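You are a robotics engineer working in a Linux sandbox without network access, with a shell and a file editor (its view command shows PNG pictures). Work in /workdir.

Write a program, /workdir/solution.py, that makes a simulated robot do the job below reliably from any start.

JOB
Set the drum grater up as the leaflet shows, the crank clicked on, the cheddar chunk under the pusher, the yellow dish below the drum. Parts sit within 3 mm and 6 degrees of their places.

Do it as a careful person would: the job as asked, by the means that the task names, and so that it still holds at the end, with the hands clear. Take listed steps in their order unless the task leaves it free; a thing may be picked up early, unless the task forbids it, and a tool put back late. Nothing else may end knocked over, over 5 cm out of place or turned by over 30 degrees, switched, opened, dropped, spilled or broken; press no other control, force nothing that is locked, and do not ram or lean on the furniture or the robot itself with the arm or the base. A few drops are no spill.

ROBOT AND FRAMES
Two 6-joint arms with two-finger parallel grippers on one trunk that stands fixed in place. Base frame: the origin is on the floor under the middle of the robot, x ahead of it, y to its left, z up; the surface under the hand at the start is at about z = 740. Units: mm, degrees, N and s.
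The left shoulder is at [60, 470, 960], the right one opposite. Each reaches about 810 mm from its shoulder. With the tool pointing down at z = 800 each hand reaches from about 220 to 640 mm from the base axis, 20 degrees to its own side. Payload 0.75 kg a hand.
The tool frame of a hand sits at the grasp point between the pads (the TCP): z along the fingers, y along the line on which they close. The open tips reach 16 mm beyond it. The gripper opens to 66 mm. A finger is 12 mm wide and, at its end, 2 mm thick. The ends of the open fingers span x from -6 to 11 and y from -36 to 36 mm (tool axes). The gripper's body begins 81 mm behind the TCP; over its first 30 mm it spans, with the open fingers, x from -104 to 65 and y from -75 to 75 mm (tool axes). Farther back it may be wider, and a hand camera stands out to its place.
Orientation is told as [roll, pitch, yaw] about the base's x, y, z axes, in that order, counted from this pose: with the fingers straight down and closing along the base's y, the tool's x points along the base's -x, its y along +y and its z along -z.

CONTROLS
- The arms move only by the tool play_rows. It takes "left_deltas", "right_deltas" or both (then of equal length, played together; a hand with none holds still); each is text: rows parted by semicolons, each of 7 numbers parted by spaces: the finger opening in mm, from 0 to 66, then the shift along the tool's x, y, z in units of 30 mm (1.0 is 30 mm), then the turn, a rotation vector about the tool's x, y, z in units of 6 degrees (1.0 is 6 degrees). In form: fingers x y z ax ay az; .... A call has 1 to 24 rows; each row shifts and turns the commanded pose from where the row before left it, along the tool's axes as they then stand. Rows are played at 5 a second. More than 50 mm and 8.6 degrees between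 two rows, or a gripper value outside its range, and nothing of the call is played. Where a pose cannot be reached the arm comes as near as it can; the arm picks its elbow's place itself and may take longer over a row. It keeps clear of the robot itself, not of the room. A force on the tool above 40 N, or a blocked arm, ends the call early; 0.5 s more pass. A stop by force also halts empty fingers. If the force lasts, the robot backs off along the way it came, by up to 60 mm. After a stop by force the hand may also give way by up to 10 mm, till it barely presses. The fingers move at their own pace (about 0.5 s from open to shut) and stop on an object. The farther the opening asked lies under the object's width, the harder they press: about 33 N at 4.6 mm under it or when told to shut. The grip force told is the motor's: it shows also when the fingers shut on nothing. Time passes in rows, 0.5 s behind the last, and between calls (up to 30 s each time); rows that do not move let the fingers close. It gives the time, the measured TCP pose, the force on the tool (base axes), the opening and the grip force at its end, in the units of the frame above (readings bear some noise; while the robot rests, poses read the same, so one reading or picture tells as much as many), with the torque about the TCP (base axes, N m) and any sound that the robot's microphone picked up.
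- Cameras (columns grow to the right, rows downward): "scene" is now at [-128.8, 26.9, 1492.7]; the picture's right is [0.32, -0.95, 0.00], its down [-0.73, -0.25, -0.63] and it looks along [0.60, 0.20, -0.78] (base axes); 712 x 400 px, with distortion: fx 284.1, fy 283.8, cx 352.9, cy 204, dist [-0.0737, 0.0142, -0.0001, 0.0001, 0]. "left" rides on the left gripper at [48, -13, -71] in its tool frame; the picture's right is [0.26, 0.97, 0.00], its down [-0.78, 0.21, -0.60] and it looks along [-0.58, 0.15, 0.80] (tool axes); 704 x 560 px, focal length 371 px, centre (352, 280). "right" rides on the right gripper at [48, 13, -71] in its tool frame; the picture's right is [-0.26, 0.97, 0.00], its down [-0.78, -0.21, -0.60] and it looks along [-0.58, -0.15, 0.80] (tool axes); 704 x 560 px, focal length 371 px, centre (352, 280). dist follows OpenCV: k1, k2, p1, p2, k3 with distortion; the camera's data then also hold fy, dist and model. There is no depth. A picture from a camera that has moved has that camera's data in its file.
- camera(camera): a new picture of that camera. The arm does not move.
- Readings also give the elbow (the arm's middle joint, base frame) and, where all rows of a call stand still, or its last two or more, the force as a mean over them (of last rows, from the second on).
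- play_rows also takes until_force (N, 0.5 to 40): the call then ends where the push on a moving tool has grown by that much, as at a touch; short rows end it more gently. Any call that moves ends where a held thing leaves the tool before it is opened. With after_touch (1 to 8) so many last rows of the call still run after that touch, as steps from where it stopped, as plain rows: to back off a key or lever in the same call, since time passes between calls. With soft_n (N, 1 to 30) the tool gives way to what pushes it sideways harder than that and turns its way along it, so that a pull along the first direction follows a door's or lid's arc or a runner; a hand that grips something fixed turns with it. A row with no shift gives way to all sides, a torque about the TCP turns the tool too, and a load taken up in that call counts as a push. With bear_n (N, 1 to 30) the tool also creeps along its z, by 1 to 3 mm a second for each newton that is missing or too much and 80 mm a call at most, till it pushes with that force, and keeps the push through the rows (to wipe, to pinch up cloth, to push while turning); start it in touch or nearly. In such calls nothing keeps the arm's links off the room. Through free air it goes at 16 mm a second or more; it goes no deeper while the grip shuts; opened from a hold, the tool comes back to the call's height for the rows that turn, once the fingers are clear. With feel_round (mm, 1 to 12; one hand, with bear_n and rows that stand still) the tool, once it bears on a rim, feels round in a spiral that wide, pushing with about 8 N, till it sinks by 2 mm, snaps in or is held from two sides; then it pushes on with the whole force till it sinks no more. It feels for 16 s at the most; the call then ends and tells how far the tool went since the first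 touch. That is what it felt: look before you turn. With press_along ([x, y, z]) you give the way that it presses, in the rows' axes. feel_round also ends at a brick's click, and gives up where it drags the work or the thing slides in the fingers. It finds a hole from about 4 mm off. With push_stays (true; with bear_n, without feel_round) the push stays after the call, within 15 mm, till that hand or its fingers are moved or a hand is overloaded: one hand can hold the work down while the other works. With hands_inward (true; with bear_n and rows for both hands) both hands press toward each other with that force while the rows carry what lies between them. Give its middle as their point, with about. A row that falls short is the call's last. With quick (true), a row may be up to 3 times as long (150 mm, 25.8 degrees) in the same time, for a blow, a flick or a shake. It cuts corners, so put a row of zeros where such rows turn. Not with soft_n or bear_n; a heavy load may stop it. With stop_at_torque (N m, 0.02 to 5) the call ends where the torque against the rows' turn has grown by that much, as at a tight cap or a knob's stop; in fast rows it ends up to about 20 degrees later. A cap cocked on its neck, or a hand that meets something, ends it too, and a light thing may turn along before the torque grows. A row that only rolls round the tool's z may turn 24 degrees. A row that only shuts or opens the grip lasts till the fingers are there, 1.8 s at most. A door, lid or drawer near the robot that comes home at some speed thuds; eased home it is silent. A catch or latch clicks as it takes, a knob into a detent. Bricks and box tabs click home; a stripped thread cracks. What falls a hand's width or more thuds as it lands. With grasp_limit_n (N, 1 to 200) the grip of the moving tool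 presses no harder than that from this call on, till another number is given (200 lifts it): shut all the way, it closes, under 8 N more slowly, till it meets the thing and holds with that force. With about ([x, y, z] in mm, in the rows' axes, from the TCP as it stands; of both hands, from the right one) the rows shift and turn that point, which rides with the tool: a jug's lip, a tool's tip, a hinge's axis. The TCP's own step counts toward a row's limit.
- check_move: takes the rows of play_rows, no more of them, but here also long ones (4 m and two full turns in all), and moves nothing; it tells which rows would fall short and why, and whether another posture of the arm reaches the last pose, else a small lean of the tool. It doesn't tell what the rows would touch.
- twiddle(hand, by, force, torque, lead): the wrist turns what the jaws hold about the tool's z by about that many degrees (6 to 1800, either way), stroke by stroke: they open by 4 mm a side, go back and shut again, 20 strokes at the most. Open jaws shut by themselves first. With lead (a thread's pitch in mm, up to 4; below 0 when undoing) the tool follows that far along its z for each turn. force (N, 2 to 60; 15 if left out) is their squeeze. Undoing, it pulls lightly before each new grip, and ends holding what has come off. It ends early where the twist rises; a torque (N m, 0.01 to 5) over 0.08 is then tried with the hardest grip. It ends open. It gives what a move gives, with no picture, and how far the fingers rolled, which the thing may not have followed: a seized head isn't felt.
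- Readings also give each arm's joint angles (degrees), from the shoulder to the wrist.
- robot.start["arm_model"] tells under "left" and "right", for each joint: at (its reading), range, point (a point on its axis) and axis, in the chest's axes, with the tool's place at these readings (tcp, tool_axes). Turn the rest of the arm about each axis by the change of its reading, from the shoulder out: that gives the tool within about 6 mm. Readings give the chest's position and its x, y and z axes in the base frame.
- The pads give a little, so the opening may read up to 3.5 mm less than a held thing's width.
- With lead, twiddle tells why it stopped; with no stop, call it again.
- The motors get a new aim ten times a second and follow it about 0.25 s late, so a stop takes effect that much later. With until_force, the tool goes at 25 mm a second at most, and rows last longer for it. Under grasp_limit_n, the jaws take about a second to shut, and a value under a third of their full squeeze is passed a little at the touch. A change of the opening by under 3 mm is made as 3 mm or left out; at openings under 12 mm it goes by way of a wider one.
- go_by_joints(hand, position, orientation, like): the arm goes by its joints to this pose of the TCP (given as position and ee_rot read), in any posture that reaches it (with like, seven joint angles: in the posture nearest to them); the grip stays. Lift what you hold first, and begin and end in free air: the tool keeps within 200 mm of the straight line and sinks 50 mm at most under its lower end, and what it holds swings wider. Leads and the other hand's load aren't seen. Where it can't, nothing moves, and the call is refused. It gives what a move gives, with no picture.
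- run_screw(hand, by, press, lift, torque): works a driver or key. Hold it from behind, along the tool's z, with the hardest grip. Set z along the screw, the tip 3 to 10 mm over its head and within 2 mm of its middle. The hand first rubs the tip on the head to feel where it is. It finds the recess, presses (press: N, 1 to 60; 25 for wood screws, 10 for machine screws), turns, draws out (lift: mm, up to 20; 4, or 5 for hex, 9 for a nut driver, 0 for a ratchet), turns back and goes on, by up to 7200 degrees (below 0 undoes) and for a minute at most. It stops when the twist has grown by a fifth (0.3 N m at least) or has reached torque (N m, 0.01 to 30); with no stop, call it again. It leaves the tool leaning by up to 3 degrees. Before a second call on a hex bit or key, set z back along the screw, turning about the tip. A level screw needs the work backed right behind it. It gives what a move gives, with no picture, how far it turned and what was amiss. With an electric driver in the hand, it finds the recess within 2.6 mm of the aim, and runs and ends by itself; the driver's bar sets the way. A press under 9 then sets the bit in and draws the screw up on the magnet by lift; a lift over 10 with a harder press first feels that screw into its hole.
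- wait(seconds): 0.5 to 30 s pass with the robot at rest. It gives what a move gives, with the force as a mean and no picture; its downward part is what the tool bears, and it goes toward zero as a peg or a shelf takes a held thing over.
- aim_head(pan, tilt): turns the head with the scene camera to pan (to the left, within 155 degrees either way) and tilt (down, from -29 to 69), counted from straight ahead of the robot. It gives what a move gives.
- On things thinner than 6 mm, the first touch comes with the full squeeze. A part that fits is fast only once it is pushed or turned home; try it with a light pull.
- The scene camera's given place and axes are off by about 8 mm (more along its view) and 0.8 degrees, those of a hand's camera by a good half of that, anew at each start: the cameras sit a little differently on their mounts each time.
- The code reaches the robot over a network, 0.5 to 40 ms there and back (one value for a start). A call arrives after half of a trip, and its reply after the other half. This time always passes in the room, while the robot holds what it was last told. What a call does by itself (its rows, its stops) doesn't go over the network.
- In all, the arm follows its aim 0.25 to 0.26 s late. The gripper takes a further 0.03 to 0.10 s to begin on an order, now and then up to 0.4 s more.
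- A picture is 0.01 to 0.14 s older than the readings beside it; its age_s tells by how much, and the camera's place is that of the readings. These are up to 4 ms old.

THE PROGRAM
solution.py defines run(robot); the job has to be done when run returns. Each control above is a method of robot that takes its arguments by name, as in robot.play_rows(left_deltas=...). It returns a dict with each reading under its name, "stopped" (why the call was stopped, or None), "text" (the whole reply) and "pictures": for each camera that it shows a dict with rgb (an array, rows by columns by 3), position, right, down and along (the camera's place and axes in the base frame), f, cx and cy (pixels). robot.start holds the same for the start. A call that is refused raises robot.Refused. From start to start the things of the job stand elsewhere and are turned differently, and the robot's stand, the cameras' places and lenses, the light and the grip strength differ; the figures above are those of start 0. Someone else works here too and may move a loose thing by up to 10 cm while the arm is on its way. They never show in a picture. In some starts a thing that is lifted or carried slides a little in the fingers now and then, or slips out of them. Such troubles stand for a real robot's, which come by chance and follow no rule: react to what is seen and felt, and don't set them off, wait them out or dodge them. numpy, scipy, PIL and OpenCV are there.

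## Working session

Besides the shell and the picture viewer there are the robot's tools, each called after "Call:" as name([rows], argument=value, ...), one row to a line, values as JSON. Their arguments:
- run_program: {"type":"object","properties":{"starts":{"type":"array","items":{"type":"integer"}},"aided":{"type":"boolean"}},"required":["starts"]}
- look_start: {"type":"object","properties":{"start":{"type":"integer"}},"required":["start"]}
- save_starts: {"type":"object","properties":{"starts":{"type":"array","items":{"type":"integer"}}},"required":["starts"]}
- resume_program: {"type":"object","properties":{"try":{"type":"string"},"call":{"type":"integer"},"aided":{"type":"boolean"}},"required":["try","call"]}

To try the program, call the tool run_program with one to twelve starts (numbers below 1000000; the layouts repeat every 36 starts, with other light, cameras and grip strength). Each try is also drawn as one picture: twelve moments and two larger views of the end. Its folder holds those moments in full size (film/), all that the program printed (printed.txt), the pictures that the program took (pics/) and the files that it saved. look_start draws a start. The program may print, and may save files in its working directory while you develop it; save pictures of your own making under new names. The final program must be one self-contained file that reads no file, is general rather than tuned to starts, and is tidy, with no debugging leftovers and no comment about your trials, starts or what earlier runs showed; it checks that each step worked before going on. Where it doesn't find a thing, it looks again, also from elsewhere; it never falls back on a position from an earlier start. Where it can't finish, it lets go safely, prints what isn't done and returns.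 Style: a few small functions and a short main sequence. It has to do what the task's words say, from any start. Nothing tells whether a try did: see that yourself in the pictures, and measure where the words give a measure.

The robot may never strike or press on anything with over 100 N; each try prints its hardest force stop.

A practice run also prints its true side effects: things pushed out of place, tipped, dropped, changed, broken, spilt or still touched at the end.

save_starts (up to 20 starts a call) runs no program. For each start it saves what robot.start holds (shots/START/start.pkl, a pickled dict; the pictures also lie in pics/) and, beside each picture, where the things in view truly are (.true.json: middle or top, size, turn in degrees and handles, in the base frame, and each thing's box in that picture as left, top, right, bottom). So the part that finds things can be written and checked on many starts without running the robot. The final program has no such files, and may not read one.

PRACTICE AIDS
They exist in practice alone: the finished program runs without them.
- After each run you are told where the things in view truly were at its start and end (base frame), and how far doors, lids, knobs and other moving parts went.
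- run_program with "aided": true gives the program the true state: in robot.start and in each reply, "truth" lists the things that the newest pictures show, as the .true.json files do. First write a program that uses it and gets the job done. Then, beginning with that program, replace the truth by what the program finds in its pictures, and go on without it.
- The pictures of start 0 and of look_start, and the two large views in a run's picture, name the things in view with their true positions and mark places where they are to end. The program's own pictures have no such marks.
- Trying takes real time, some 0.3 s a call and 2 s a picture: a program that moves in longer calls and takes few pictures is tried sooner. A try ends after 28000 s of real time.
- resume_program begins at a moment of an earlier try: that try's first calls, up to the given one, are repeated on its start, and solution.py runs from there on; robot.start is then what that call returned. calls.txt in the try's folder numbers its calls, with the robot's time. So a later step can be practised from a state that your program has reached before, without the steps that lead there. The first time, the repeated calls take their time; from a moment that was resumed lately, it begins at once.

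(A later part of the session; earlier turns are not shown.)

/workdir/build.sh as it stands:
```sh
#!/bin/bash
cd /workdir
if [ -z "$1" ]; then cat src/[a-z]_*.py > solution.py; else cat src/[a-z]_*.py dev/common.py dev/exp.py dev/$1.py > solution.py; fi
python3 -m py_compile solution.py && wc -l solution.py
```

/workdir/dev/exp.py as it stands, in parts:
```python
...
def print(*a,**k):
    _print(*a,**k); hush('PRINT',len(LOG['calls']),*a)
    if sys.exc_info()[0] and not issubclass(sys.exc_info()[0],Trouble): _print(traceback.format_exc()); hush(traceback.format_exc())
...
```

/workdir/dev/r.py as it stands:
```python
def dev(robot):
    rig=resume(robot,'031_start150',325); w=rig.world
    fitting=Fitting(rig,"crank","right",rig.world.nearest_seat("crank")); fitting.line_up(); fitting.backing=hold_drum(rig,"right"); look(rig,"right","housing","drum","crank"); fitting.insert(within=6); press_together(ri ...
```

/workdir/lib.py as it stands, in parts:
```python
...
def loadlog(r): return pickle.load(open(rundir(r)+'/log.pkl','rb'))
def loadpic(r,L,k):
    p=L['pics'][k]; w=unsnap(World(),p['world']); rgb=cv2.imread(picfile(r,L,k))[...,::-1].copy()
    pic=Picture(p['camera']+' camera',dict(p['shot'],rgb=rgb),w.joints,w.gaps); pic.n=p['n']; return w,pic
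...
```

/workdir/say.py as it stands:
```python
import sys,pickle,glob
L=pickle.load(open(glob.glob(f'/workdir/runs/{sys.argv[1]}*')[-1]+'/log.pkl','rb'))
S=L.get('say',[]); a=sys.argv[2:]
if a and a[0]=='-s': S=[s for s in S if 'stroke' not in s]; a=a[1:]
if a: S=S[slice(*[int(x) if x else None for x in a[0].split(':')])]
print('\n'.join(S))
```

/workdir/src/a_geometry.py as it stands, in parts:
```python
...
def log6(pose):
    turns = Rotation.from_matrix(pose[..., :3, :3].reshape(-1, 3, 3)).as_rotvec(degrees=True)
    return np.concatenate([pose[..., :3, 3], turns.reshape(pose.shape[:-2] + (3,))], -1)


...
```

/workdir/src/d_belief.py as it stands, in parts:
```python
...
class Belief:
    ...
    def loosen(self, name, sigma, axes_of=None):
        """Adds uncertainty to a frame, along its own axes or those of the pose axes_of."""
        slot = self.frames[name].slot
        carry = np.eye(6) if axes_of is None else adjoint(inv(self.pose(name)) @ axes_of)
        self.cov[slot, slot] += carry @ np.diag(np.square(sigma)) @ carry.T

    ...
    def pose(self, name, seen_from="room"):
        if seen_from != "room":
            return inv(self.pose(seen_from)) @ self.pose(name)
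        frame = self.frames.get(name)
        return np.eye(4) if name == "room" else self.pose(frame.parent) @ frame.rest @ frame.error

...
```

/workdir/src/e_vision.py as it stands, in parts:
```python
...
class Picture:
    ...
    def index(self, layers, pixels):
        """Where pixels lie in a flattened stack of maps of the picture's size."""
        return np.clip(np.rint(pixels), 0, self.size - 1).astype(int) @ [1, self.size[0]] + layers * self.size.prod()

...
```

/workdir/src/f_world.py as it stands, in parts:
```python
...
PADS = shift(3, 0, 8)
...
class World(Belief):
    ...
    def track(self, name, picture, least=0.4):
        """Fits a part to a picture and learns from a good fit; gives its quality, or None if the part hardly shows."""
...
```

Call:
run_program(starts=[144,145,146,156,162,163])

```text
start 144: the program ran to its end; ended at 1121 s after 508 calls; force stops 0; side effects: none; picture: runs/035_start144/film.png
truly, at the start (base frame, mm): grater base middle [551.0, -9.0, 760.0], turned 99.0 degrees; grater column middle [348.0, -106.0, 777.0], turned 136.0 degrees; grater housing middle [582.0, 184.0, 790.0], turned 103.0 degrees; shredding drum middle [433.0, -71.0, 795.0], turned 1.0 degrees; cheddar chunk middle [615.0, -249.0, 761.0], turned 172.0 degrees; feed chute middle [494.0, -252.0, 770.0], turned -68.0 degrees; food pusher middle [570.0, -191.0, 773.0], turned 180.0 degrees; yellow dish middle [406.0, 197.0, 761.0], turned -33.0 degrees; grater crank middle [347.0, -199.0, 752.0], turned 104.0 degrees; cinnamon tin middle [485.0, 320.0, 748.0], turned 0.0 degrees
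truly, at the end (base frame, mm): grater base middle [551.0, -9.0, 760.0], turned 99.0 degrees; grater column middle [545.0, 30.0, 793.0], turned 99.0 degrees; grater housing middle [545.0, 31.0, 861.0], turned 99.0 degrees; shredding drum middle [545.0, 30.0, 865.0], turned 6.0 degrees; cheddar chunk middle [546.0, 31.0, 914.0], turned 99.0 degrees; feed chute middle [546.0, 31.0, 930.0], turned 99.0 degrees; food pusher middle [546.0, 32.0, 968.0], turned 99.0 degrees; yellow dish middle [557.0, -58.0, 777.0], turned 150.0 degrees; grater crank middle [537.0, 93.0, 831.0], turned 7.0 degrees; yellow mailer right inner wall middle [441.0, 427.0, 741.0], turned to 0.0 degrees (shut 90.0, open 0.0); cinnamon tin middle [485.0, 320.0, 748.0], turned 0.0 degrees; yellow mailer right wall top middle [441.0, 459.0, 741.0], turned to 0.0 degrees (shut 90.0, open 0.0); yellow mailer right outer wall middle [441.0, 492.0, 741.0], turned to -0.0 degrees (shut 90.0, open 0.0); yellow mailer right front ear middle [358.0, 501.0, 741.0], turned to -0.0 degrees (shut 90.0, open 0.0); yellow mailer right back ear middle [523.0, 501.0, 741.0], turned to 0.0 degrees (shut 90.0, open 0.0); yellow mailer middle [441.0, 610.0, 741.0], turned -90.0 degrees
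truly, parts that move: yellow mailer right inner wall turns from 90 (shut) to 0 (open) degrees: 0 at the start, 0 to 0 on the way, 0 at the end; yellow mailer right wall top turns from 90 (shut) to 0 (open) degrees: 0 at the start, 0 to 0 on the way, 0 at the end; yellow mailer right outer wall turns from 90 (shut) to 0 (open) degrees: -0 at the start, -0 to -0 on the way, -0 at the end; yellow mailer right front ear turns from 90 (shut) to 0 (open) degrees: -0 at the start, -0 to -0 on the way, -0 at the end; yellow mailer right back ear turns from 90 (shut) to 0 (open) degrees: 0 at the start, 0 to 0 on the way, 0 at the end; yellow mailer front wall turns from 90 (shut) to 0 (open) degrees: 0 at the start, 0 to 0 on the way, 0 at the end; yellow mailer right lid wing turns from 90 (shut) to 0 (open) degrees: 0 at the start, 0 to 0 on the way, 0 at the end
Looking again: the crank is not where it was.
Looking again: row 15 steps farther than a row can; nothing moved.

start 145: the program ran to its end; ended at 900 s after 434 calls; force stops 0; side effects: none; picture: runs/035_start145/film.png
truly, at the start (base frame, mm): grater base middle [549.0, -22.0, 760.0], turned -84.0 degrees; grater column middle [354.0, 157.0, 777.0], turned -64.0 degrees; grater housing middle [558.0, 200.0, 790.0], turned -60.0 degrees; shredding drum middle [406.0, -11.0, 795.0], turned -11.0 degrees; cheddar chunk middle [355.0, -172.0, 761.0], turned -59.0 degrees; feed chute middle [520.0, -180.0, 770.0], turned 23.0 degrees; food pusher middle [319.0, -77.0, 773.0], turned 166.0 degrees; yellow dish middle [382.0, 304.0, 761.0], turned -5.0 degrees; grater crank middle [617.0, -220.0, 752.0], turned 111.0 degrees; cinnamon tin middle [485.0, 320.0, 748.0], turned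 0.0 degrees; yellow mailer right inner wall middle [440.0, 427.0, 741.0], turned to 0.0 degrees (shut 90.0, open 0.0); yellow mailer right wall top middle [440.0, 459.0, 741.0], turned to 0.0 degrees (shut 90.0, open 0.0)
truly, at the end (base frame, mm): grater base middle [548.0, -22.0, 760.0], turned -85.0 degrees; grater column middle [552.0, -61.0, 793.0], turned -85.0 degrees; grater housing middle [553.0, -61.0, 861.0], turned -85.0 degrees; shredding drum middle [553.0, -61.0, 865.0], turned 7.0 degrees; cheddar chunk middle [553.0, -62.0, 914.0], turned -85.0 degrees; feed chute middle [552.0, -62.0, 930.0], turned -85.0 degrees; food pusher middle [553.0, -62.0, 968.0], turned 95.0 degrees; yellow dish middle [542.0, 28.0, 777.0], turned 170.0 degrees; grater crank middle [560.0, -124.0, 831.0], turned 6.0 degrees; yellow mailer right inner wall middle [440.0, 427.0, 741.0], turned to 0.0 degrees (shut 90.0, open 0.0); cinnamon tin middle [485.0, 320.0, 748.0], turned 0.0 degrees; yellow mailer right wall top middle [440.0, 459.0, 741.0], turned to 0.0 degrees (shut 90.0, open 0.0); yellow mailer right outer wall middle [440.0, 492.0, 741.0], turned to -0.0 degrees (shut 90.0, open 0.0); yellow mailer right front ear middle [358.0, 502.0, 741.0], turned to -0.0 degrees (shut 90.0, open 0.0); yellow mailer right back ear middle [522.0, 502.0, 741.0], turned to 0.0 degrees (shut 90.0, open 0.0); yellow mailer front wall middle [357.0, 610.0, 741.0], turned to 0.0 degrees (shut 90.0, open 0.0)
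truly, parts that move: yellow mailer right inner wall turns from 90 (shut) to 0 (open) degrees: 0 at the start, 0 to 0 on the way, 0 at the end; yellow mailer right wall top turns from 90 (shut) to 0 (open) degrees: 0 at the start, 0 to 0 on the way, 0 at the end; yellow mailer right outer wall turns from 90 (shut) to 0 (open) degrees: -0 at the start, -0 to -0 on the way, -0 at the end; yellow mailer right front ear turns from 90 (shut) to 0 (open) degrees: -0 at the start, -0 to -0 on the way, -0 at the end; yellow mailer right back ear turns from 90 (shut) to 0 (open) degrees: 0 at the start, 0 to 0 on the way, 0 at the end; yellow mailer front wall turns from 90 (shut) to 0 (open) degrees: 0 at the start, 0 to 0 on the way, 0 at the end; yellow mailer right lid wing turns from 90 (shut) to 0 (open) degrees: 0 at the start, 0 to 0 on the way, 0 at the end

start 146: the program ran to its end; ended at 1090 s after 534 calls; force stops 0; side effects: none; picture: runs/035_start146/film.png
truly, at the start (base frame, mm): grater base middle [530.0, 141.0, 760.0], turned 94.0 degrees; grater column middle [391.0, 38.0, 777.0], turned -13.0 degrees; grater housing middle [541.0, 327.0, 790.0], turned -136.0 degrees; shredding drum middle [379.0, 144.0, 795.0], turned -59.0 degrees; cheddar chunk middle [574.0, -14.0, 761.0], turned -144.0 degrees; feed chute middle [302.0, -73.0, 770.0], turned 70.0 degrees; food pusher middle [397.0, -160.0, 773.0], turned 174.0 degrees; yellow dish middle [318.0, 355.0, 761.0], turned -83.0 degrees; grater crank middle [486.0, -70.0, 752.0], turned -94.0 degrees; cinnamon tin middle [435.0, 420.0, 748.0], turned 0.0 degrees
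truly, at the end (base frame, mm): grater base middle [535.0, 21.0, 760.0], turned 91.0 degrees; grater column middle [534.0, 61.0, 793.0], turned -89.0 degrees; grater housing middle [534.0, 60.0, 861.0], turned 91.0 degrees; shredding drum middle [534.0, 60.0, 865.0], turned -178.0 degrees; cheddar chunk middle [534.0, 60.0, 914.0], turned -89.0 degrees; feed chute middle [534.0, 61.0, 930.0], turned 91.0 degrees; food pusher middle [533.0, 62.0, 968.0], turned -89.0 degrees; yellow dish middle [536.0, -29.0, 777.0], turned -92.0 degrees; grater crank middle [532.0, 124.0, 831.0], turned -167.0 degrees; cinnamon tin middle [435.0, 420.0, 748.0], turned 0.0 degrees; yellow mailer right inner wall middle [390.0, 527.0, 741.0], turned to 0.0 degrees (shut 90.0, open 0.0); yellow mailer right wall top middle [390.0, 559.0, 741.0], turned to 0.0 degrees (shut 90.0, open 0.0); yellow mailer right outer wall middle [390.0, 592.0, 741.0], turned to -0.0 degrees (shut 90.0, open 0.0); yellow mailer right back ear middle [472.0, 602.0, 741.0], turned to 0.0 degrees (shut 90.0, open 0.0); yellow mailer right front ear middle [308.0, 601.0, 741.0], turned to -0.0 degrees (shut 90.0, open 0.0); yellow mailer right lid wing middle [556.0, 612.0, 741.0], turned to 0.0 degrees (shut 90.0, open 0.0)
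truly, parts that move: yellow mailer right inner wall turns from 90 (shut) to 0 (open) degrees: 0 at the start, 0 to 0 on the way, 0 at the end; yellow mailer right wall top turns from 90 (shut) to 0 (open) degrees: 0 at the start, 0 to 0 on the way, 0 at the end; yellow mailer right outer wall turns from 90 (shut) to 0 (open) degrees: -0 at the start, -0 to -0 on the way, -0 at the end; yellow mailer right back ear turns from 90 (shut) to 0 (open) degrees: 0 at the start, 0 to 0 on the way, 0 at the end; yellow mailer right front ear turns from 90 (shut) to 0 (open) degrees: -0 at the start, -0 to -0 on the way, -0 at the end; yellow mailer right lid wing turns from 90 (shut) to 0 (open) degrees: 0 at the start, 0 to 0 on the way, 0 at the end; yellow mailer front wall turns from 90 (shut) to 0 (open) degrees: 0 at the start, 0 to 0 on the way, 0 at the end

start 156: the program ran to its end; ended at 1131 s after 511 calls; force stops 0; side effects: none; picture: runs/035_start156/film.png
truly, at the start (base frame, mm): grater base middle [541.0, 127.0, 760.0], turned -107.0 degrees; grater column middle [316.0, 43.0, 777.0], turned -22.0 degrees; grater housing middle [572.0, 319.0, 790.0], turned -99.0 degrees; shredding drum middle [413.0, 170.0, 795.0], turned -8.0 degrees; cheddar chunk middle [398.0, 10.0, 761.0], turned 124.0 degrees; feed chute middle [485.0, -39.0, 770.0], turned 5.0 degrees; food pusher middle [375.0, -87.0, 773.0], turned 111.0 degrees; yellow dish middle [351.0, 272.0, 761.0], turned 176.0 degrees; grater crank middle [567.0, -51.0, 763.0], turned -104.0 degrees; cinnamon tin middle [485.0, 470.0, 748.0], turned 0.0 degrees
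truly, at the end (base frame, mm): grater base middle [541.0, 127.0, 760.0], turned -107.0 degrees; grater column middle [529.0, 89.0, 793.0], turned -107.0 degrees; grater housing middle [530.0, 89.0, 861.0], turned -107.0 degrees; shredding drum middle [529.0, 90.0, 865.0], turned -18.0 degrees; cheddar chunk middle [530.0, 90.0, 914.0], turned 73.0 degrees; feed chute middle [530.0, 89.0, 930.0], turned -107.0 degrees; food pusher middle [529.0, 90.0, 968.0], turned 73.0 degrees; yellow dish middle [557.0, 175.0, 778.0], turned -93.0 degrees; grater crank middle [511.0, 29.0, 831.0], turned 53.0 degrees; cinnamon tin middle [485.0, 470.0, 748.0], turned 0.0 degrees; yellow mailer right inner wall middle [440.0, 577.0, 741.0], turned to 0.0 degrees (shut 90.0, open 0.0); yellow mailer right wall top middle [440.0, 609.0, 741.0], turned to 0.0 degrees (shut 90.0, open 0.0); yellow mailer right outer wall middle [440.0, 642.0, 741.0], turned to -0.0 degrees (shut 90.0, open 0.0); yellow mailer right front ear middle [358.0, 652.0, 741.0], turned to -0.0 degrees (shut 90.0, open 0.0); yellow mailer right back ear middle [522.0, 652.0, 741.0], turned to 0.0 degrees (shut 90.0, open 0.0)
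truly, parts that move: yellow mailer right inner wall turns from 90 (shut) to 0 (open) degrees: 0 at the start, 0 to 0 on the way, 0 at the end; yellow mailer right wall top turns from 90 (shut) to 0 (open) degrees: 0 at the start, 0 to 0 on the way, 0 at the end; yellow mailer right outer wall turns from 90 (shut) to 0 (open) degrees: -0 at the start, -0 to -0 on the way, -0 at the end; yellow mailer right front ear turns from 90 (shut) to 0 (open) degrees: -0 at the start, -0 to -0 on the way, -0 at the end; yellow mailer right back ear turns from 90 (shut) to 0 (open) degrees: 0 at the start, 0 to 0 on the way, 0 at the end; yellow mailer right lid wing turns from 90 (shut) to 0 (open) degrees: 0 at the start, 0 to 0 on the way, 0 at the end
Looking again: stopped in row 5 (left hand): the held thing left the tool; the commanded pose is now the measured one.
Looking again: stopped in row 6 (right hand): the held thing left the tool; the commanded pose is now the measured one.

start 162: the program ran to its end; ended at 902 s after 433 calls; force stops 0; side effects: none; picture: runs/035_start162/film.png
truly, at the start (base frame, mm): grater base middle [463.0, 48.0, 760.0], turned -88.0 degrees; grater column middle [507.0, 302.0, 777.0], turned -36.0 degrees; grater housing middle [564.0, 226.0, 790.0], turned -178.0 degrees; shredding drum middle [450.0, 210.0, 795.0], turned -88.0 degrees; cheddar chunk middle [525.0, -109.0, 761.0], turned 83.0 degrees; feed chute middle [331.0, 67.0, 770.0], turned -166.0 degrees; food pusher middle [580.0, -218.0, 773.0], turned 136.0 degrees; yellow dish middle [315.0, 264.0, 761.0], turned -129.0 degrees; grater crank middle [356.0, -40.0, 752.0], turned 86.0 degrees; cinnamon tin middle [435.0, 370.0, 748.0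], turned 0.0 degrees
truly, at the end (base frame, mm): grater base middle [463.0, 48.0, 760.0], turned -88.0 degrees; grater column middle [465.0, 8.0, 793.0], turned 92.0 degrees; grater housing middle [465.0, 8.0, 861.0], turned -88.0 degrees; shredding drum middle [465.0, 8.0, 865.0], turned -177.0 degrees; cheddar chunk middle [466.0, 8.0, 914.0], turned 92.0 degrees; feed chute middle [464.0, 8.0, 930.0], turned 92.0 degrees; food pusher middle [465.0, 8.0, 968.0], turned -88.0 degrees; yellow dish middle [462.0, 98.0, 777.0], turned 59.0 degrees; grater crank middle [467.0, -56.0, 831.0], turned 159.0 degrees; cinnamon tin middle [435.0, 370.0, 748.0], turned 0.0 degrees; yellow mailer right inner wall middle [391.0, 477.0, 741.0], turned to 0.0 degrees (shut 90.0, open 0.0); yellow mailer right wall top middle [391.0, 509.0, 741.0], turned to 0.0 degrees (shut 90.0, open 0.0); yellow mailer right outer wall middle [391.0, 542.0, 741.0], turned to -0.0 degrees (shut 90.0, open 0.0); yellow mailer right back ear middle [473.0, 551.0, 741.0], turned to 0.0 degrees (shut 90.0, open 0.0); yellow mailer right front ear middle [308.0, 551.0, 741.0], turned to -0.0 degrees (shut 90.0, open 0.0); yellow mailer right lid wing middle [556.0, 561.0, 741.0], turned to 0.0 degrees (shut 90.0, open 0.0)
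truly, parts that move: yellow mailer right inner wall turns from 90 (shut) to 0 (open) degrees: 0 at the start, 0 to 0 on the way, 0 at the end; yellow mailer right wall top turns from 90 (shut) to 0 (open) degrees: 0 at the start, 0 to 0 on the way, 0 at the end; yellow mailer right outer wall turns from 90 (shut) to 0 (open) degrees: -0 at the start, -0 to -0 on the way, -0 at the end; yellow mailer right back ear turns from 90 (shut) to 0 (open) degrees: 0 at the start, 0 to 0 on the way, 0 at the end; yellow mailer right front ear turns from 90 (shut) to 0 (open) degrees: -0 at the start, -0 to -0 on the way, -0 at the end; yellow mailer right lid wing turns from 90 (shut) to 0 (open) degrees: 0 at the start, 0 to 0 on the way, 0 at the end; yellow mailer front wall turns from 90 (shut) to 0 (open) degrees: 0 at the start, 0 to 0 on the way, 0 at the end

start 163: the program ran to its end; ended at 520 s after 288 calls; force stops 0; side effects: gr crank is still touched; picture: runs/035_start163/film.png
truly, at the start (base frame, mm): grater base middle [485.0, 70.0, 760.0], turned -90.0 degrees; grater column middle [388.0, 212.0, 777.0], turned -51.0 degrees; grater housing middle [559.0, 231.0, 790.0], turned 6.0 degrees; shredding drum middle [292.0, -43.0, 795.0], turned -18.0 degrees; cheddar chunk middle [322.0, 47.0, 761.0], turned -56.0 degrees; feed chute middle [348.0, 129.0, 770.0], turned 93.0 degrees; food pusher middle [433.0, -150.0, 773.0], turned -112.0 degrees; yellow dish middle [304.0, 267.0, 761.0], turned 177.0 degrees; grater crank middle [531.0, -100.0, 752.0], turned 135.0 degrees; cinnamon tin middle [435.0, 420.0, 748.0], turned 0.0 degrees
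truly, at the end (base frame, mm): grater base middle [485.0, 70.0, 760.0], turned -90.0 degrees; grater column middle [485.0, 30.0, 793.0], turned 90.0 degrees; grater housing middle [485.0, 30.0, 861.0], turned -90.0 degrees; shredding drum middle [485.0, 30.0, 865.0], turned -1.0 degrees; cheddar chunk middle [322.0, 47.0, 761.0], turned -56.0 degrees; feed chute middle [348.0, 129.0, 770.0], turned 93.0 degrees; food pusher middle [433.0, -150.0, 773.0], turned -112.0 degrees; yellow dish middle [304.0, 267.0, 761.0], turned 177.0 degrees; grater crank middle [279.0, -146.0, 808.0], turned -115.0 degrees; cinnamon tin middle [435.0, 420.0, 748.0], turned 0.0 degrees; yellow mailer right inner wall middle [391.0, 527.0, 741.0], turned to 0.0 degrees (shut 90.0, open 0.0); yellow mailer right wall top middle [391.0, 559.0, 741.0], turned to 0.0 degrees (shut 90.0, open 0.0); yellow mailer right outer wall middle [391.0, 592.0, 741.0], turned to -0.0 degrees (shut 90.0, open 0.0); yellow mailer right back ear middle [473.0, 601.0, 741.0], turned to 0.0 degrees (shut 90.0, open 0.0); yellow mailer right front ear middle [308.0, 601.0, 741.0], turned to -0.0 degrees (shut 90.0, open 0.0); yellow mailer right lid wing middle [556.0, 611.0, 741.0], turned to 0.0 degrees (shut 90.0, open 0.0)
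truly, parts that move: yellow mailer right inner wall turns from 90 (shut) to 0 (open) degrees: 0 at the start, 0 to 0 on the way, 0 at the end; yellow mailer right wall top turns from 90 (shut) to 0 (open) degrees: 0 at the start, 0 to 0 on the way, 0 at the end; yellow mailer right outer wall turns from 90 (shut) to 0 (open) degrees: -0 at the start, -0 to -0 on the way, -0 at the end; yellow mailer right back ear turns from 90 (shut) to 0 (open) degrees: 0 at the start, 0 to 0 on the way, 0 at the end; yellow mailer right front ear turns from 90 (shut) to 0 (open) degrees: -0 at the start, -0 to -0 on the way, -0 at the end; yellow mailer right lid wing turns from 90 (shut) to 0 (open) degrees: 0 at the start, 0 to 0 on the way, 0 at the end
Looking again: cannot see how the crank sits in the fingers.
Looking again: cannot see how the crank sits in the fingers.
Looking again: cannot see how the crank sits in the fingers.
Looking again: cannot see how the crank sits in the fingers.
Looking again: cannot see how the crank sits in the fingers.
Looking again: cannot see how the crank sits in the fingers.
Looking again: cannot see how the crank sits in the fingers.
Looking again: cannot see how the crank sits in the fingers.
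Looking again: cannot see how the crank sits in the fingers.
Looking again: cannot see how the crank sits in the fingers.
Looking again: cannot see how the crank sits in the fingers.
Looking again: cannot see how the crank sits in the fingers.
Looking again: cannot see how the crank sits in the fingers.
Looking again: cannot see how the crank sits in the fingers.
Looking again: cannot see how the crank sits in the fingers.
Looking again: cannot see how the crank sits in the fingers.
Looking again: cannot see how the crank sits in the fingers.
Looking again: cannot see how the crank sits in the fingers.
Looking again: cannot see how the crank sits in the fingers.
Looking again: cannot see how the crank sits in the fingers.
Looking again: cannot see how the crank sits in the fingers.
Looking again: cannot see how the crank sits in the fingers.
Looking again: cannot see how the crank sits in the fingers.
Looking again: cannot see how the crank sits in the fingers.
Not done: crank, cheddar, chute, pusher, dish
```

```bash
cd /workdir && python3 say.py 035_start163 | grep -v ^parts | cut -c1-170 | tail -n +1 | head -70; cat show.py | head -40
```

```text
[25 t=75] == survey
plan column left 0 tilt 44 44 w 30 sk 0 at -0.0 -0.7 61.9 to [491.  26. 756.]
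 [35] hold column True 28.8 q0.86 0.4 0.1 -0.1 0.3 1.9 -0.2
 [38] hold column True 28.8 q0.94 0.8 0.1 0.0 0.1 -0.4 -0.1
[38 t=124] == fetched column
 [43] lined -1.8 3.1 36.9 -0.0 -0.2 -0.5 sd 0.5 0.4 0.3 0.3 0.3 0.5
  [47] stroke 21.7 F0: -0.4 -0.7 19.9 0.0 0.1 0.1 | -0.1 0.8 -2.0
  [48] stroke 14.9 F0: 0.2 0.0 20.0 0.3 -0.1 0.1 | -3.7 5.2 3.5
  [49] stroke 15.0 F2.5: -0.6 -0.3 11.5 0.0 -0.1 -0.0 | 1.7 -1.3 -1.9
  [50] stroke 6.5 F0: -0.7 -0.1 5.2 0.1 -0.0 0.1 | -2.6 4.9 -1.5
  [51] stroke 0.2 F0: -0.1 0.1 -0.2 0.2 -0.0 0.1 | -0.3 0.3 -1.0
 [52] hold column True 28.8 q0.93 0.7 0.1 -0.1 0.6 -0.1 0.3
 [56] seated column 0.0 -0.0 0.1 0.2 0.0 -0.0
[56 t=156] == column
  turn housing lead 35
plan housing left 0 tilt 30 30 w 41.6 sk 0 at -6.1 -0.0 97.6 to [491.  26. 811.]
 [70] hold housing True 41.5 q0.92 0.1 0.1 0.6 -0.4 -0.0 -0.0
 [74] hold housing True 41.5 q0.94 0.4 -0.0 0.2 -0.4 -0.0 0.1
[74 t=201] == fetched housing
 [78] lined 0.7 2.3 30.8 0.4 -0.3 0.2 sd 0.5 0.4 0.3 0.3 0.3 0.4
  [83] stroke 14.7 F0: -0.1 0.5 12.9 0.1 -0.0 0.0 | 11.3 -9.4 -0.8
  [84] stroke 7.9 F0: -1.4 -0.8 7.4 -0.3 0.4 0.1 | -3.8 4.2 -3.3
  [85] stroke 2.4 F0: -0.5 0.5 3.5 0.1 -0.0 0.2 | -0.8 0.2 -2.9
  [86] stroke -1.0 F0: -0.9 -0.4 0.2 -0.1 0.1 0.2 | -5.2 5.3 -2.5
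 [87] hold housing True 41.5 q0.96 0.3 -0.0 0.1 -0.4 -0.1 0.1
 [91] seated housing -0.0 -0.0 -0.0 0.0 0.1 -0.1
[91 t=226] == housing
  turn drum lead 7
  turn drum lead 17
plan drum right 26 tilt 0 0 w 55.6 sk 0 at 2.1 2.1 57.0 to [368. -42. 740.]
 [107] hold drum True 54.6 q0.80 1.2 -0.0 0.2 -0.0 0.3 -0.0
 [109] hold drum True 54.6 q0.86 1.0 -0.0 0.2 -0.1 0.2 -0.0
[114 t=267] == down
plan drum right 77 tilt 59 31 w 55.6 sk 0 at -4.0 2.3 74.1 to [260. -38. 768.]
 [124] hold drum True 54.6 q0.93 -0.1 0.0 0.0 -0.2 0.6 0.3
 [126] hold drum True 54.6 q0.78 -0.4 0.0 -0.1 -0.4 -0.3 0.2
[131 t=298] == down
plan drum left 1 tilt 20 30 w 55.6 sk 0 at -5.0 8.7 7.0 to [491.  81. 866.]
 [144] hold drum True 54.6 q0.70 -0.5 -0.1 -1.7 0.0 0.0 0.1
 [147] hold drum True 54.6 q0.81 -0.4 -0.2 -1.6 -0.0 -0.0 0.1
[147 t=330] == fetched drum
 [151] lined -1.6 0.2 -83.0 -0.1 -0.4 -0.1 sd 0.4 0.4 0.3 0.2 0.2 1.1
  [156] stroke 74.1 F0: -2.1 -1.4 -74.5 0.4 0.0 -0.4 | 0.8 -1.2 -1.9
  [157] stroke 69.5 F0: -0.3 -0.2 -69.7 -0.0 0.2 -0.3 | 3.3 -3.7 -1.8
  [158] stroke 64.7 F0: -0.4 -0.2 -65.4 0.2 0.1 -0.2 | 1.4 0.7 -1.6
  [159] stroke 60.4 F0: -0.8 -1.0 -60.8 -0.0 0.4 -0.4 | -2.7 3.1 -1.9
  [160] stroke 55.8 F0: -0.8 -0.6 -56.8 0.1 0.4 -0.2 | -2.8 3.3 -1.7
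  [161] stroke 51.8 F0: 0.1 -0.6 -51.5 -0.0 0.1 -0.2 | 1.7 -3.0 -0.5
  [162] stroke 46.5 F0: 0.2 -0.3 -46.1 0.1 0.3 -0.2 | 0.9 -1.2 -2.6
  [163] stroke 41.1 F0: -0.7 -0.2 -41.5 0.2 0.3 -0.4 | -2.6 2.1 -1.9
  [164] stroke 36.5 F0: 0.6 -0.4 -36.7 0.2 0.2 -0.2 | 0.8 0.7 -0.8
  [165] stroke 31.7 F0: 0.5 -0.4 -32.2 0.0 0.2 -0.2 | 1.0 -0.5 -1.3
  [166] stroke 27.2 F0: -0.1 -0.6 -27.1 0.1 0.4 -0.4 | -1.2 2.3 -1.7
  [167] stroke 22.1 F0: -0.2 -0.2 -22.1 0.0 0.2 -0.3 | -0.7 0.5 -1.1
  [168] stroke 17.1 F0: -0.1 -0.1 -15.8 0.0 0.1 -0.2 | 2.8 -4.0 -0.3
  [169] stroke 10.8 F0: -0.0 -0.1 -11.1 0.3 0.0 -0.3 | -1.9 2.7 -0.9
  [170] stroke 6.1 F0: -1.0 0.2 -6.8 0.3 0.1 -0.4 | -1.3 2.8 -1.5
  [171] stroke 1.8 F0: 0.1 0.1 -1.1 0.0 0.0 -0.2 | 3.9 -3.9 -1.5
  [172] stroke -1.0 F0: 0.8 0.0 0.7 0.1 0.2 -0.2 | 5.3 -5.7 0.6
 [173] hold drum True 54.6 q0.84 -0.9 -0.2 0.6 -0.0 1.5 0.2
 [177] seated drum -0.2 -0.2 -0.5 0.4 0.2 0.1
[177 t=380] == drum
  turn drum lead 77
plan crank right 45 tilt 18 17 w 18.9 sk 0 at -0.3 15.4 9.4 to [402. -19. 752.]
 [193] hold crank True 18.3 q1.00 -1.2 0.1 -1.6 0.0 -0.1 1.5
 [196] hold crank True 18.3 q0.98 -1.2 0.1 -1.8 0.1 0.3 1.4
[201 t=432] == down
plan crank right 206 tilt 41 45 w 22.0 sk 0 at 68.2 8.5 38.2 to [329. -89. 740.]
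 [213] hold crank True 20.5 q0.93 -1.2 0.0 0.5 0.3 0.2 0.4
PRINT 216 Looking again: cannot see how the crank sits in the fingers.
# show.py run n1,n2,... [part to centre on|-] [size] [cols] [raw]
from lib import *
r=sys.argv[1]; L=loadlog(r); part=sys.argv[3] if len(sys.argv)>3 else '-'; size=int(sys.argv[4]) if len(sys.argv)>4 else 400; cols=int(sys.argv[5]) if len(sys.argv)>5 else 3
ns=[p['n'] for p in L['pics']]
if sys.argv[2]=='l':
    for k,p in enumerate(L['pics']): print(p['n'],p['camera'],' '.join(f'{n[:3]}{q:.2f}' for kk,n,q,_ in L['tracks'] if kk==k and q is not None))
    sys.exit()
a=sys.argv[2]; sel=[k for k,n in enumerate(ns) if (int(a.split('-')[0])<=n<=int(a.split('-')[1]) if '-' in a else n in list(map(int,a.split(','))))]
ims=[]
for k in sel:
    w,pic=loadpic(r,L,k); Q={}
    for kk,n,q,v in L['tracks']:
        if kk==k: w.add_part(n,w.pose(pic.camera)@v,[0]*6); Q[n]=q
    if part=='-': sc=size/560; im=draw(w,pic,None if len(sys.argv)<7 else [''][:0] or None,sc) if len(sys.argv)<7 else cv2.resize(pic.rgb[...,::-1].copy(),None,fx=sc,fy=sc); c=None
    else:
        P=placed(w.pose(part,pic.camera),SHAPES[part].centre[None])[0]; rad=SHAPES[part].radius*1.25*pic.f/max(P[2],80); sc=min(size/2/rad,4); c=pic.project(P)*sc
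        im=draw(w,pic,None,sc) if len(sys.argv)<7 else cv2.resize(pic.rgb[...,::-1].copy(),None,fx=sc,fy=sc,interpolation=cv2.INTER_CUBIC)
    up=w.pose(pic.camera)[2,:2]; ang=np.degrees(np.arctan2(up[0],-up[1]))
    if c is None: c=np.array(im.shape[1::-1])/2; ang=np.round(ang/180)*180; out=im.shape[1::-1]
    else: out=(size,size)
    M=cv2.getRotationMatrix2D(tuple(map(float,c)),float(ang),1); M[:,2]+=np.array(out)/2-c; im=cv2.warpAffine(im,M,out)
    cv2.putText(im,f"{pic.n} {pic.camera[0]} "+' '.join(f'{n[:3]}{q:.2f}' for n,q in Q.items() if q is not None and (part=='-' or n in(part,SEATS.get(part,SEATS['dish']).host))),(4,14),0,.45,(0,255,0),1,cv2.LINE_AA); ims.append(im)
sheet(ims,cols)
```

```bash
cd /workdir && python3 say.py 035_start144 | grep -v ^parts | cut -c1-170 | grep -n -B8 -A4 -E "not where|farther"; cat say.py; cat dev/exp.py | head -60
```

```text
64- [169] seated drum 0.3 -0.0 -2.3 -0.1 -0.1 -0.0
65-[169 t=392] == drum
66-  turn drum lead 101
67-plan crank right 40 tilt 26 59 w 22.0 sk 0 at 68.2 6.3 41.1 to [386.  24. 740.]
68- [185] hold crank True 20.4 q0.91 -2.0 -0.0 -1.6 -0.0 -0.4 0.4
69- [188] hold crank True 20.4 q0.81 -1.9 -0.0 -1.9 -0.1 -0.8 0.4
70-[193 t=440] == down
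71-plan crank left 3 tilt 30 59 w 24.2 sk 0 at -1.4 0.0 20.4 to [541.  64. 866.]
72:PRINT 198 Looking again: the crank is not where it was.
73-[223 t=528] == survey
74-  turn drum lead 99
75-plan crank left 3 tilt 14 75 w 24.2 sk 0 at -5.0 -0.0 19.0 to [541.  64. 865.]
76- [235] hold crank True 23.0 q0.98 0.7 -0.2 0.7 -0.6 0.4 0.8
--
100- [302] seated cheddar -0.4 -0.2 -1.3 1.9 2.2 1.2
101-[302 t=682] == cheddar
102-plan chute right 62 tilt 14 15 w 40.9 sk 0 at -1.9 -0.0 50.6 to [362.   0. 740.]
103- [314] hold chute True 39.8 q0.90 -0.3 -0.0 0.7 0.3 0.0 0.3
104- [317] hold chute True 39.8 q0.87 -0.3 -0.0 0.7 0.2 0.2 0.3
105-[322 t=721] == down
106-plan chute left 1 tilt 60 60 w 40.9 sk 0 at -2.0 0.0 50.6 to [547.  25. 900.]
107- [335] hold chute True 39.8 q0.91 2.9 -0.3 0.7 -0.0 -0.2 -0.5
108:PRINT 335 Looking again: row 15 steps farther than a row can; nothing moved.
109- [337] hold chute True 39.8 q0.91 3.0 -0.4 0.7 0.0 -0.1 -0.4
110-plan chute left 426 tilt 60 59 w 40.9 sk 0 at -1.1 0.4 53.5 to [518. 186. 740.]
111- [339] hold chute True 39.8 q0.84 3.0 -0.4 0.9 0.1 -0.6 -0.2
112-[344 t=756] == down
import sys,pickle,glob
L=pickle.load(open(glob.glob(f'/workdir/runs/{sys.argv[1]}*')[-1]+'/log.pkl','rb'))
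S=L.get('say',[]); a=sys.argv[2:]
if a and a[0]=='-s': S=[s for s in S if 'stroke' not in s]; a=a[1:]
if a: S=S[slice(*[int(x) if x else None for x in a[0].split(':')])]
print('\n'.join(S))
def f1(a): return ' '.join(f'{x:.1f}' for x in np.ravel(a))
def trace(owner,name,after):
    f=owner[name] if isinstance(owner,dict) else getattr(owner,name)
    def g(*a,**k):
        r=f(*a,**k); after(r,*a,**k); return r
    if isinstance(owner,dict): owner[name]=g
    else: setattr(owner,name,g)
def hush(*a): LOG.setdefault('say',[]).append(' '.join(map(str,a)))
_print=print
def print(*a,**k):
    _print(*a,**k); hush('PRINT',len(LOG['calls']),*a)
    if sys.exc_info()[0] and not issubclass(sys.exc_info()[0],Trouble): _print(traceback.format_exc()); hush(traceback.format_exc())
say=print
G=globals()
def tiltof(M): return int(np.degrees(np.arccos(np.clip(-M[2,2],-1,1))))
def planned(T,w,n,*a,**k): hush('plan',n,T.side,T.index,'tilt',tiltof(w.pose(n)@T.grasp.pose),tiltof(T.pose@T.grasp.pose),'w',T.grasp.width,'sk',T.grasp.skew,'at',f1(T.grasp.pose[:3,3]),'to',T.pose[:3,3].round())
for n in ('plan_transfer','plan_aside'): trace(G,n,planned)
trace(G,'plan_guide',lambda T,w,n,*a,**k: hush('guide',n,T.side,T.index,'tilt',tiltof(T.pose@T.grasp.pose),'sk',T.grasp.skew))
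def held(r,rig,h):
    n=rig.world.held_by(h); hush(f' [{rig.robot.n}] hold',n,r,f'{rig.world.gaps[h]:.1f} q{LOG["tracks"][-1][2] or 0:.2f}',f1(log6(inv(PADS)@rig.world.pose(n,h)@rig.grasps[h].pose@PADS)))
trace(G,'check_hold',held)
def seatoff(f): return f1(log6(inv(f.seat.pose)@f.rig.world.pose(f.name,f.seat.host)))
trace(Fitting,'stroke',lambda r,f,end,force: hush(f'  [{f.rig.robot.n}] stroke {end:.1f} F{force}:',seatoff(f),'|',f1(f.rig.reply[f.side+'_force'])))
trace(Fitting,'line_up',lambda r,f: hush(f' [{f.rig.robot.n}] lined',seatoff(f),'sd',f1(np.sqrt(np.diag(f.rig.world.relative(f.name,f.seat.host)[2])))))
trace(Fitting,'draw_out',lambda r,f: hush(f' [{f.rig.robot.n}] DRAWN OUT',f.name))
def seated(r,rig,n,h): hush(f' [{rig.robot.n}] seated',n,f1(log6(inv(rig.world.nearest_seat(n).pose)@rig.world.pose(n,SEATS[n].host)))); mark(rig,n)
trace(G,'check_seat',seated)
trace(G,'survey',lambda r,rig: (hush('parts',{n:(rig.world.frames[n].parent[:3],*rig.world.pose(n)[:3,3].round().astype(int).tolist()) for n in rig.world.parts}),mark(rig,'survey')))
trace(G,'put_down',lambda r,rig,*a: mark(rig,'down'))
trace(G,'fetch',lambda r,rig,n,*a: mark(rig,'fetched '+n))
trace(G,'drag',lambda r,rig,way: (hush('dragged',f1(log6(inv(way[-1])@rig.world.pose('base')))),mark(rig,'dragged')))
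trace(G,'turn_drum',lambda r,rig,a: (hush('turned by',round(a,1),'now',round(crank_angle(rig.world),1)),mark(rig,'turned')))
trace(G,'hang_crank',lambda r,rig: (hush('hangs',round(crank_angle(rig.world),1)),mark(rig,'crank')))
trace(G,'haul',lambda r,rig,h,way: hush(f' [{rig.robot.n}] hauled',f1(log6(inv(way[-1])@rig.world.pose('base')))))
trace(World,'read_turn',lambda r,w,n,p: hush('  turn',n,f'lead {r:.0f}'))
_play=Rig.play
def play(self,rows,**o):
    try: _play(self,rows,**o)
    finally:
        extra=[l for l in self.reply['text'].split('\n') if 'stops so far' not in l and not l.startswith(('t:','left_','right_','chest','head','left joints','right joints'))]
        if extra or self.reply['stopped']: hush(f'[{self.robot.n}] TEXT',self.reply['stopped'],'|'.join(extra)[:300])
Rig.play=play
def carry_on(rig):
    try: empty_hands(rig); assemble(rig)
    except Trouble as e: print('first:',e)
    if not set_up_grater(rig): give_up(rig)
```

```bash
cd /workdir && python3 show.py 035_start163 205,207,209,213,216,217 - 420 3 && python3 show.py 035_start163 l | sed -n '/^20/,/^222/p' | head -14; python3 - <<'EOF'
import pickle,glob
L=pickle.load(open(glob.glob('/workdir/runs/035_start163*')[-1]+'/log.pkl','rb'))
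for n,name,kw,r in L['calls'][208:224]: print(n,name,r.get('right_finger_gap'),r.get('right_grip_force'),r.get('right_position'),r.get('right_ee_rot'),r.get('stopped'))
print([ (k,n,None if q is None else round(q,2)) for k,n,q,_ in L['tracks'][-12:]])
EOF
```

```text
201 right cra1.00 bas0.60 hou0.92 che0.71
204 right cra0.92 pus0.99
206 right cra0.93 pus0.87
213 right cra0.93
216 right cra0.33 cra0.35 cra0.30 cra0.36
217 right cra0.33 cra0.33 cra0.32 cra0.33
219 right cra0.34 cra0.37 cra0.34 cra0.37
220 right cra0.35 cra0.35 cra0.36 cra0.34
222 right cra0.29 cra0.33 cra0.33 cra0.36
209 play_rows 38.1 0.0 [337.3, -66.6, 758.5] [2.0, -41.5, -20.5] None
210 play_rows 38.1 0.1 [338.1, -67.7, 758.3] [1.6, -41.4, -20.3] None
211 play_rows 20.5 33.2 [338.4, -67.4, 758.4] [1.8, -41.5, -20.4] None
212 play_rows 20.5 33.3 [338.3, -66.6, 797.1] [2.2, -41.4, -20.5] None
213 camera None None None None None
214 play_rows 20.8 32.8 [263.5, -103.7, 858.4] [1.6, 46.9, -74.8] None
215 play_rows 20.8 33.2 [261.8, -111.6, 820.5] [1.7, 45.1, -75.4] None
216 camera None None None None None
217 camera None None None None None
218 play_rows 20.8 33.5 [278.2, -181.8, 822.3] [3.3, 45.9, -39.4] None
219 camera None None None None None
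220 camera None None None None None
221 play_rows 20.5 32.9 [269.9, -180.2, 820.0] [2.4, 45.9, -48.2] None
222 camera None None None None None
223 camera None None None None None
224 play_rows 20.5 33.1 [270.2, -179.4, 821.4] [2.4, 45.7, -52.0] None
[(104, 'crank', np.float32(0.38)), (104, 'crank', np.float32(0.36)), (104, 'crank', np.float32(0.37)), (104, 'crank', np.float32(0.39)), (105, 'crank', np.float32(0.36)), (105, 'crank', np.float32(0.36)), (105, 'crank', np.float32(0.36)), (105, 'crank', np.float32(0.36)), (106, 'crank', np.float32(0.36)), (106, 'crank', np.float32(0.38)), (106, 'crank', np.float32(0.38)), (106, 'crank', np.float32(0.37))]
```

View /workdir/v/a.png

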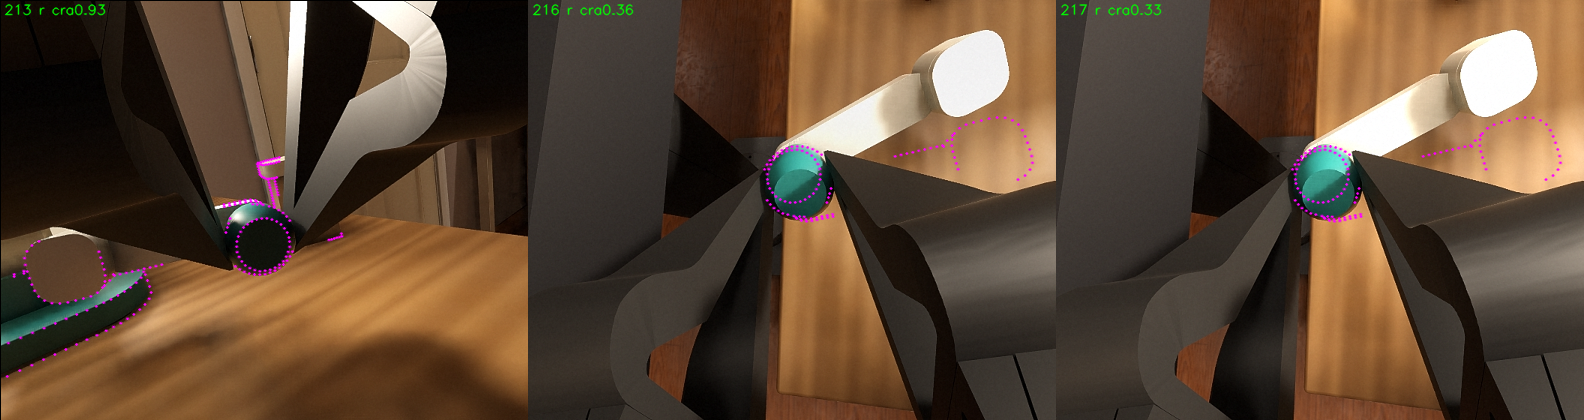

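```bash
cd /workdir && cat lib.py | head -60; cat res.sh; ./build.sh >/dev/null; cat > t.py <<'EOF'
from lib import *
r='035_start163'; L=loadlog(r); ns=[p['n'] for p in L['pics']]
for n in (216,219):
  w,pic=loadpic(r,L,ns.index(n))
  for s in ([8,.2,8,.5,20,.5],[4,1,4,10,10,10],[4,1,4,10,10,10],[6,1,6,15,15,15],[6,1,6,15,15,15],[8,1,8,20,20,20],[8,1,8,20,20,20]):
    t=deepcopy(w); t.loosen('crank',s,t.pose('right')@PADS); q=t.track('crank',pic)
    print(n,s,round(float(q),2),log6(inv(PADS)@t.pose('crank','right')@inv(w.pose('crank','right'))@PADS).round(1))
r='035_start144'; L=loadlog(r); ns=[p['n'] for p in L['pics']]
for n,name,kw,rep in L['calls'][332:338]: print(n,name,{k:len(v.split(';')) if isinstance(v,str) else v for k,v in kw.items()},rep.get('left_joint angles'),rep.get('right_joint angles'))
EOF
OMP_NUM_THREADS=1 python3 t.py
```

```text
import glob,time,pickle,json,sys,os
for _f in sorted(glob.glob('/workdir/src/[a-y]_*.py')): exec(compile(open(_f).read(),_f,'exec'))
np.set_printoptions(precision=2,suppress=True,linewidth=200)
NAMES={'grater base':'base','grater housing':'housing','shredding drum':'drum','grater column':'column','cheddar chunk':'cheddar','food pusher':'pusher','feed chute':'chute','yellow dish':'dish','grater crank':'crank'}
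def truthpose(t):
    n=NAMES[t['name']]; c=np.array(t['centre'])
    if n=='crank': return shift(*c)@turn(z=t['yaw'])@turn(x=t['tilt'])@shift(-33.5,0,-23)
    return shift(c[0],c[1],740)@turn(z=t['yaw'])
def rtool(r,h):
    M=shift(*r[h+'_position']); M[:3,:3]=Rotation.from_euler('xyz',r[h+'_ee_rot'],degrees=True).as_matrix()@np.diag([-1.,1,-1]); return M
def rq(r): return {h:inverse(inv(SHOULDERS[h])@rtool(r,h)) for h in SIDES},{h:r[h+'_finger_gap'] for h in SIDES}
def campose(p): return axes(p['right'],p['down'],p['along'],p['position'])
def draw(world,pic,names=None,sc=1,rot=False):
    im=cv2.resize(pic.rgb[...,::-1].copy(),None,fx=sc,fy=sc,interpolation=cv2.INTER_CUBIC)
    for n in names or world.parts:
        v=world.pose(n,pic.camera); p,d=world.edges_in(pic,n,v,250)
        for u in pic.project(placed(v,p)): cv2.circle(im,tuple(np.round(((u+.5)*sc-.5)*16).astype(int)),12,(255,0,255),-1,cv2.LINE_AA,4)
    return im[::-1,::-1].copy() if rot else im
def layout(s):
    th={}
    for c in ('scene','left','right'):
        for t in json.load(open(f'/workdir/shots/{s}/pics/000_{c}.true.json'))['things']: th[t['name']]=t
    return th
def unsnap(w,s):
    w.__dict__.update({k:(v.copy() if hasattr(v,'copy') else v) for k,v in s.items()}); w.frames={n:Frame(*f) for n,f in s['frames'].items()}; return w
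def rundir(r): return glob.glob(f'/workdir/runs/{r}*')[-1] if '/' not in r else r
def loadlog(r): return pickle.load(open(rundir(r)+'/log.pkl','rb'))
def loadpic(r,L,k):
    p=L['pics'][k]; w=unsnap(World(),p['world']); rgb=cv2.imread(picfile(r,L,k))[...,::-1].copy()
    pic=Picture(p['camera']+' camera',dict(p['shot'],rgb=rgb),w.joints,w.gaps); pic.n=p['n']; return w,pic
def sheet(ims,cols,out='/workdir/v/a.png'):
    H=max(i.shape[0] for i in ims);W=max(i.shape[1] for i in ims);rows=-(-len(ims)//cols); o=np.zeros((H*rows,W*cols,3),np.uint8)
    for k,i in enumerate(ims): o[k//cols*H:k//cols*H+i.shape[0],k%cols*W:k%cols*W+i.shape[1]]=i
    cv2.imwrite(out,o)
def picfile(r,L,k):
    p=L['pics'][k]
    if p['n']==0: return f"{rundir(r)}/pics/000_{p['camera']}.png"
    F=sorted([f for f in glob.glob(rundir(r)+'/pics/*.png') if not f.split('/')[-1].startswith('000')],key=lambda f:int(f.split('/')[-1].split('_')[0]))
    return F[k-len(L['pics'])]
def survey(r,n=9):
    """fresh world (mounts calibrated) + overview pictures + truth of a logged run"""
    L=loadlog(r); w=World(); pics=[]
    for k in range(n):
        p=L['pics'][k]; s=p['world']; rgb=cv2.imread(picfile(r,L,k))[...,::-1].copy(); w.set_arms(s['joints'],s['gaps'])
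        pic=Picture(p['camera']+' camera',dict(p['shot'],rgb=rgb),w.joints,w.gaps); pic.n=p['n']
        if p['camera']=='scene': w.frames['scene camera'].rest=campose(p['shot'])
        if p['n']==0: w.calibrate_mount(p['camera'],pic)
        else: pics.append(pic)
    return w,pics,layout(int(rundir(r).split('start')[-1])%36),L
SURVEYS=['010_start36','010_start37','010_start38','011_start51','011_start54','011_start59']
def calibrated(r):
    w,pics,th,L=survey(r)
    for n,t in th.items():
        if n in NAMES: w.add_part(NAMES[n],truthpose(t),[1]*6); w.stand(NAMES[n])
    for p in pics:
        w.set_arms(p.joints,p.gaps)
        for n in w.parts: w.track(n,p)
    return w,pics,th,L
#!/bin/bash
# res.sh RUN N [code]
cd /workdir
echo "def dev(robot):
    rig=resume(robot,'$1',$2); w=rig.world
    ${3:-carry_on(rig)}" > dev/r.py; ./build.sh r
216 [8, 0.2, 8, 0.5, 20, 0.5] 0.32 [ 0.  0. -0.  0. -0. -0.]
216 [4, 1, 4, 10, 10, 10] 0.35 [ 0.  0. -0.  0. -0. -0.]
216 [4, 1, 4, 10, 10, 10] 0.39 [ 0.  0. -0.  0. -0. -0.]
216 [6, 1, 6, 15, 15, 15] 0.42 [ 2.2  0.6 -3.6  5.4  3.3  0.6]
216 [6, 1, 6, 15, 15, 15] 0.43 [ 2.2  0.3 -3.6  5.9  3.3  1. ]
216 [8, 1, 8, 20, 20, 20] 0.44 [ 2.2  0.5 -3.5  6.6  3.2  1.5]
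216 [8, 1, 8, 20, 20, 20] 0.39 [ 0.  0. -0.  0. -0. -0.]
219 [8, 0.2, 8, 0.5, 20, 0.5] 0.36 [ 0.  0.  0. -0. -0.  0.]
219 [4, 1, 4, 10, 10, 10] 0.43 [ 0.9  0.2 -0.9 10.9  2.3 -4.6]
219 [4, 1, 4, 10, 10, 10] 0.5 [ 0.8 -0.2 -0.9  2.9  1.8  2.6]
219 [6, 1, 6, 15, 15, 15] 0.44 [ 1.6  0.4 -2.4 10.8  2.9 -4.8]
219 [6, 1, 6, 15, 15, 15] 0.44 [-0.1  1.4  0.1 12.7  2.7 -3.3]
219 [8, 1, 8, 20, 20, 20] 0.46 [ 1.5 -0.2 -2.1  3.2  2.1  1.7]
219 [8, 1, 8, 20, 20, 20] 0.43 [ 1.6  0.3 -2.4 10.9  3.  -4.3]
333 play_rows {'left_deltas': 2, 'grasp_limit_n': 200} [39.9, 51.8, 0.0, 81.7, 73.6, 61.2, -125.3] [15.3, -5.0, 0.0, 94.5, -0.4, 85.1, 0.1]
334 play_rows {'left_deltas': 8} [39.9, 46.8, 0.0, 82.9, 71.7, 62.4, -121.2] [15.3, -5.0, 0.0, 94.5, -0.4, 85.1, 0.1]
335 camera {'camera': 1} None None
337 camera {'camera': 1} None None
338 play_rows {'left_deltas': 19} [13.7, 42.1, 0.0, 92.4, 74.9, 58.8, -125.4] [15.3, -5.0, 0.0, 94.5, -0.4, 85.1, 0.1]
339 camera {'camera': 1} None None
```

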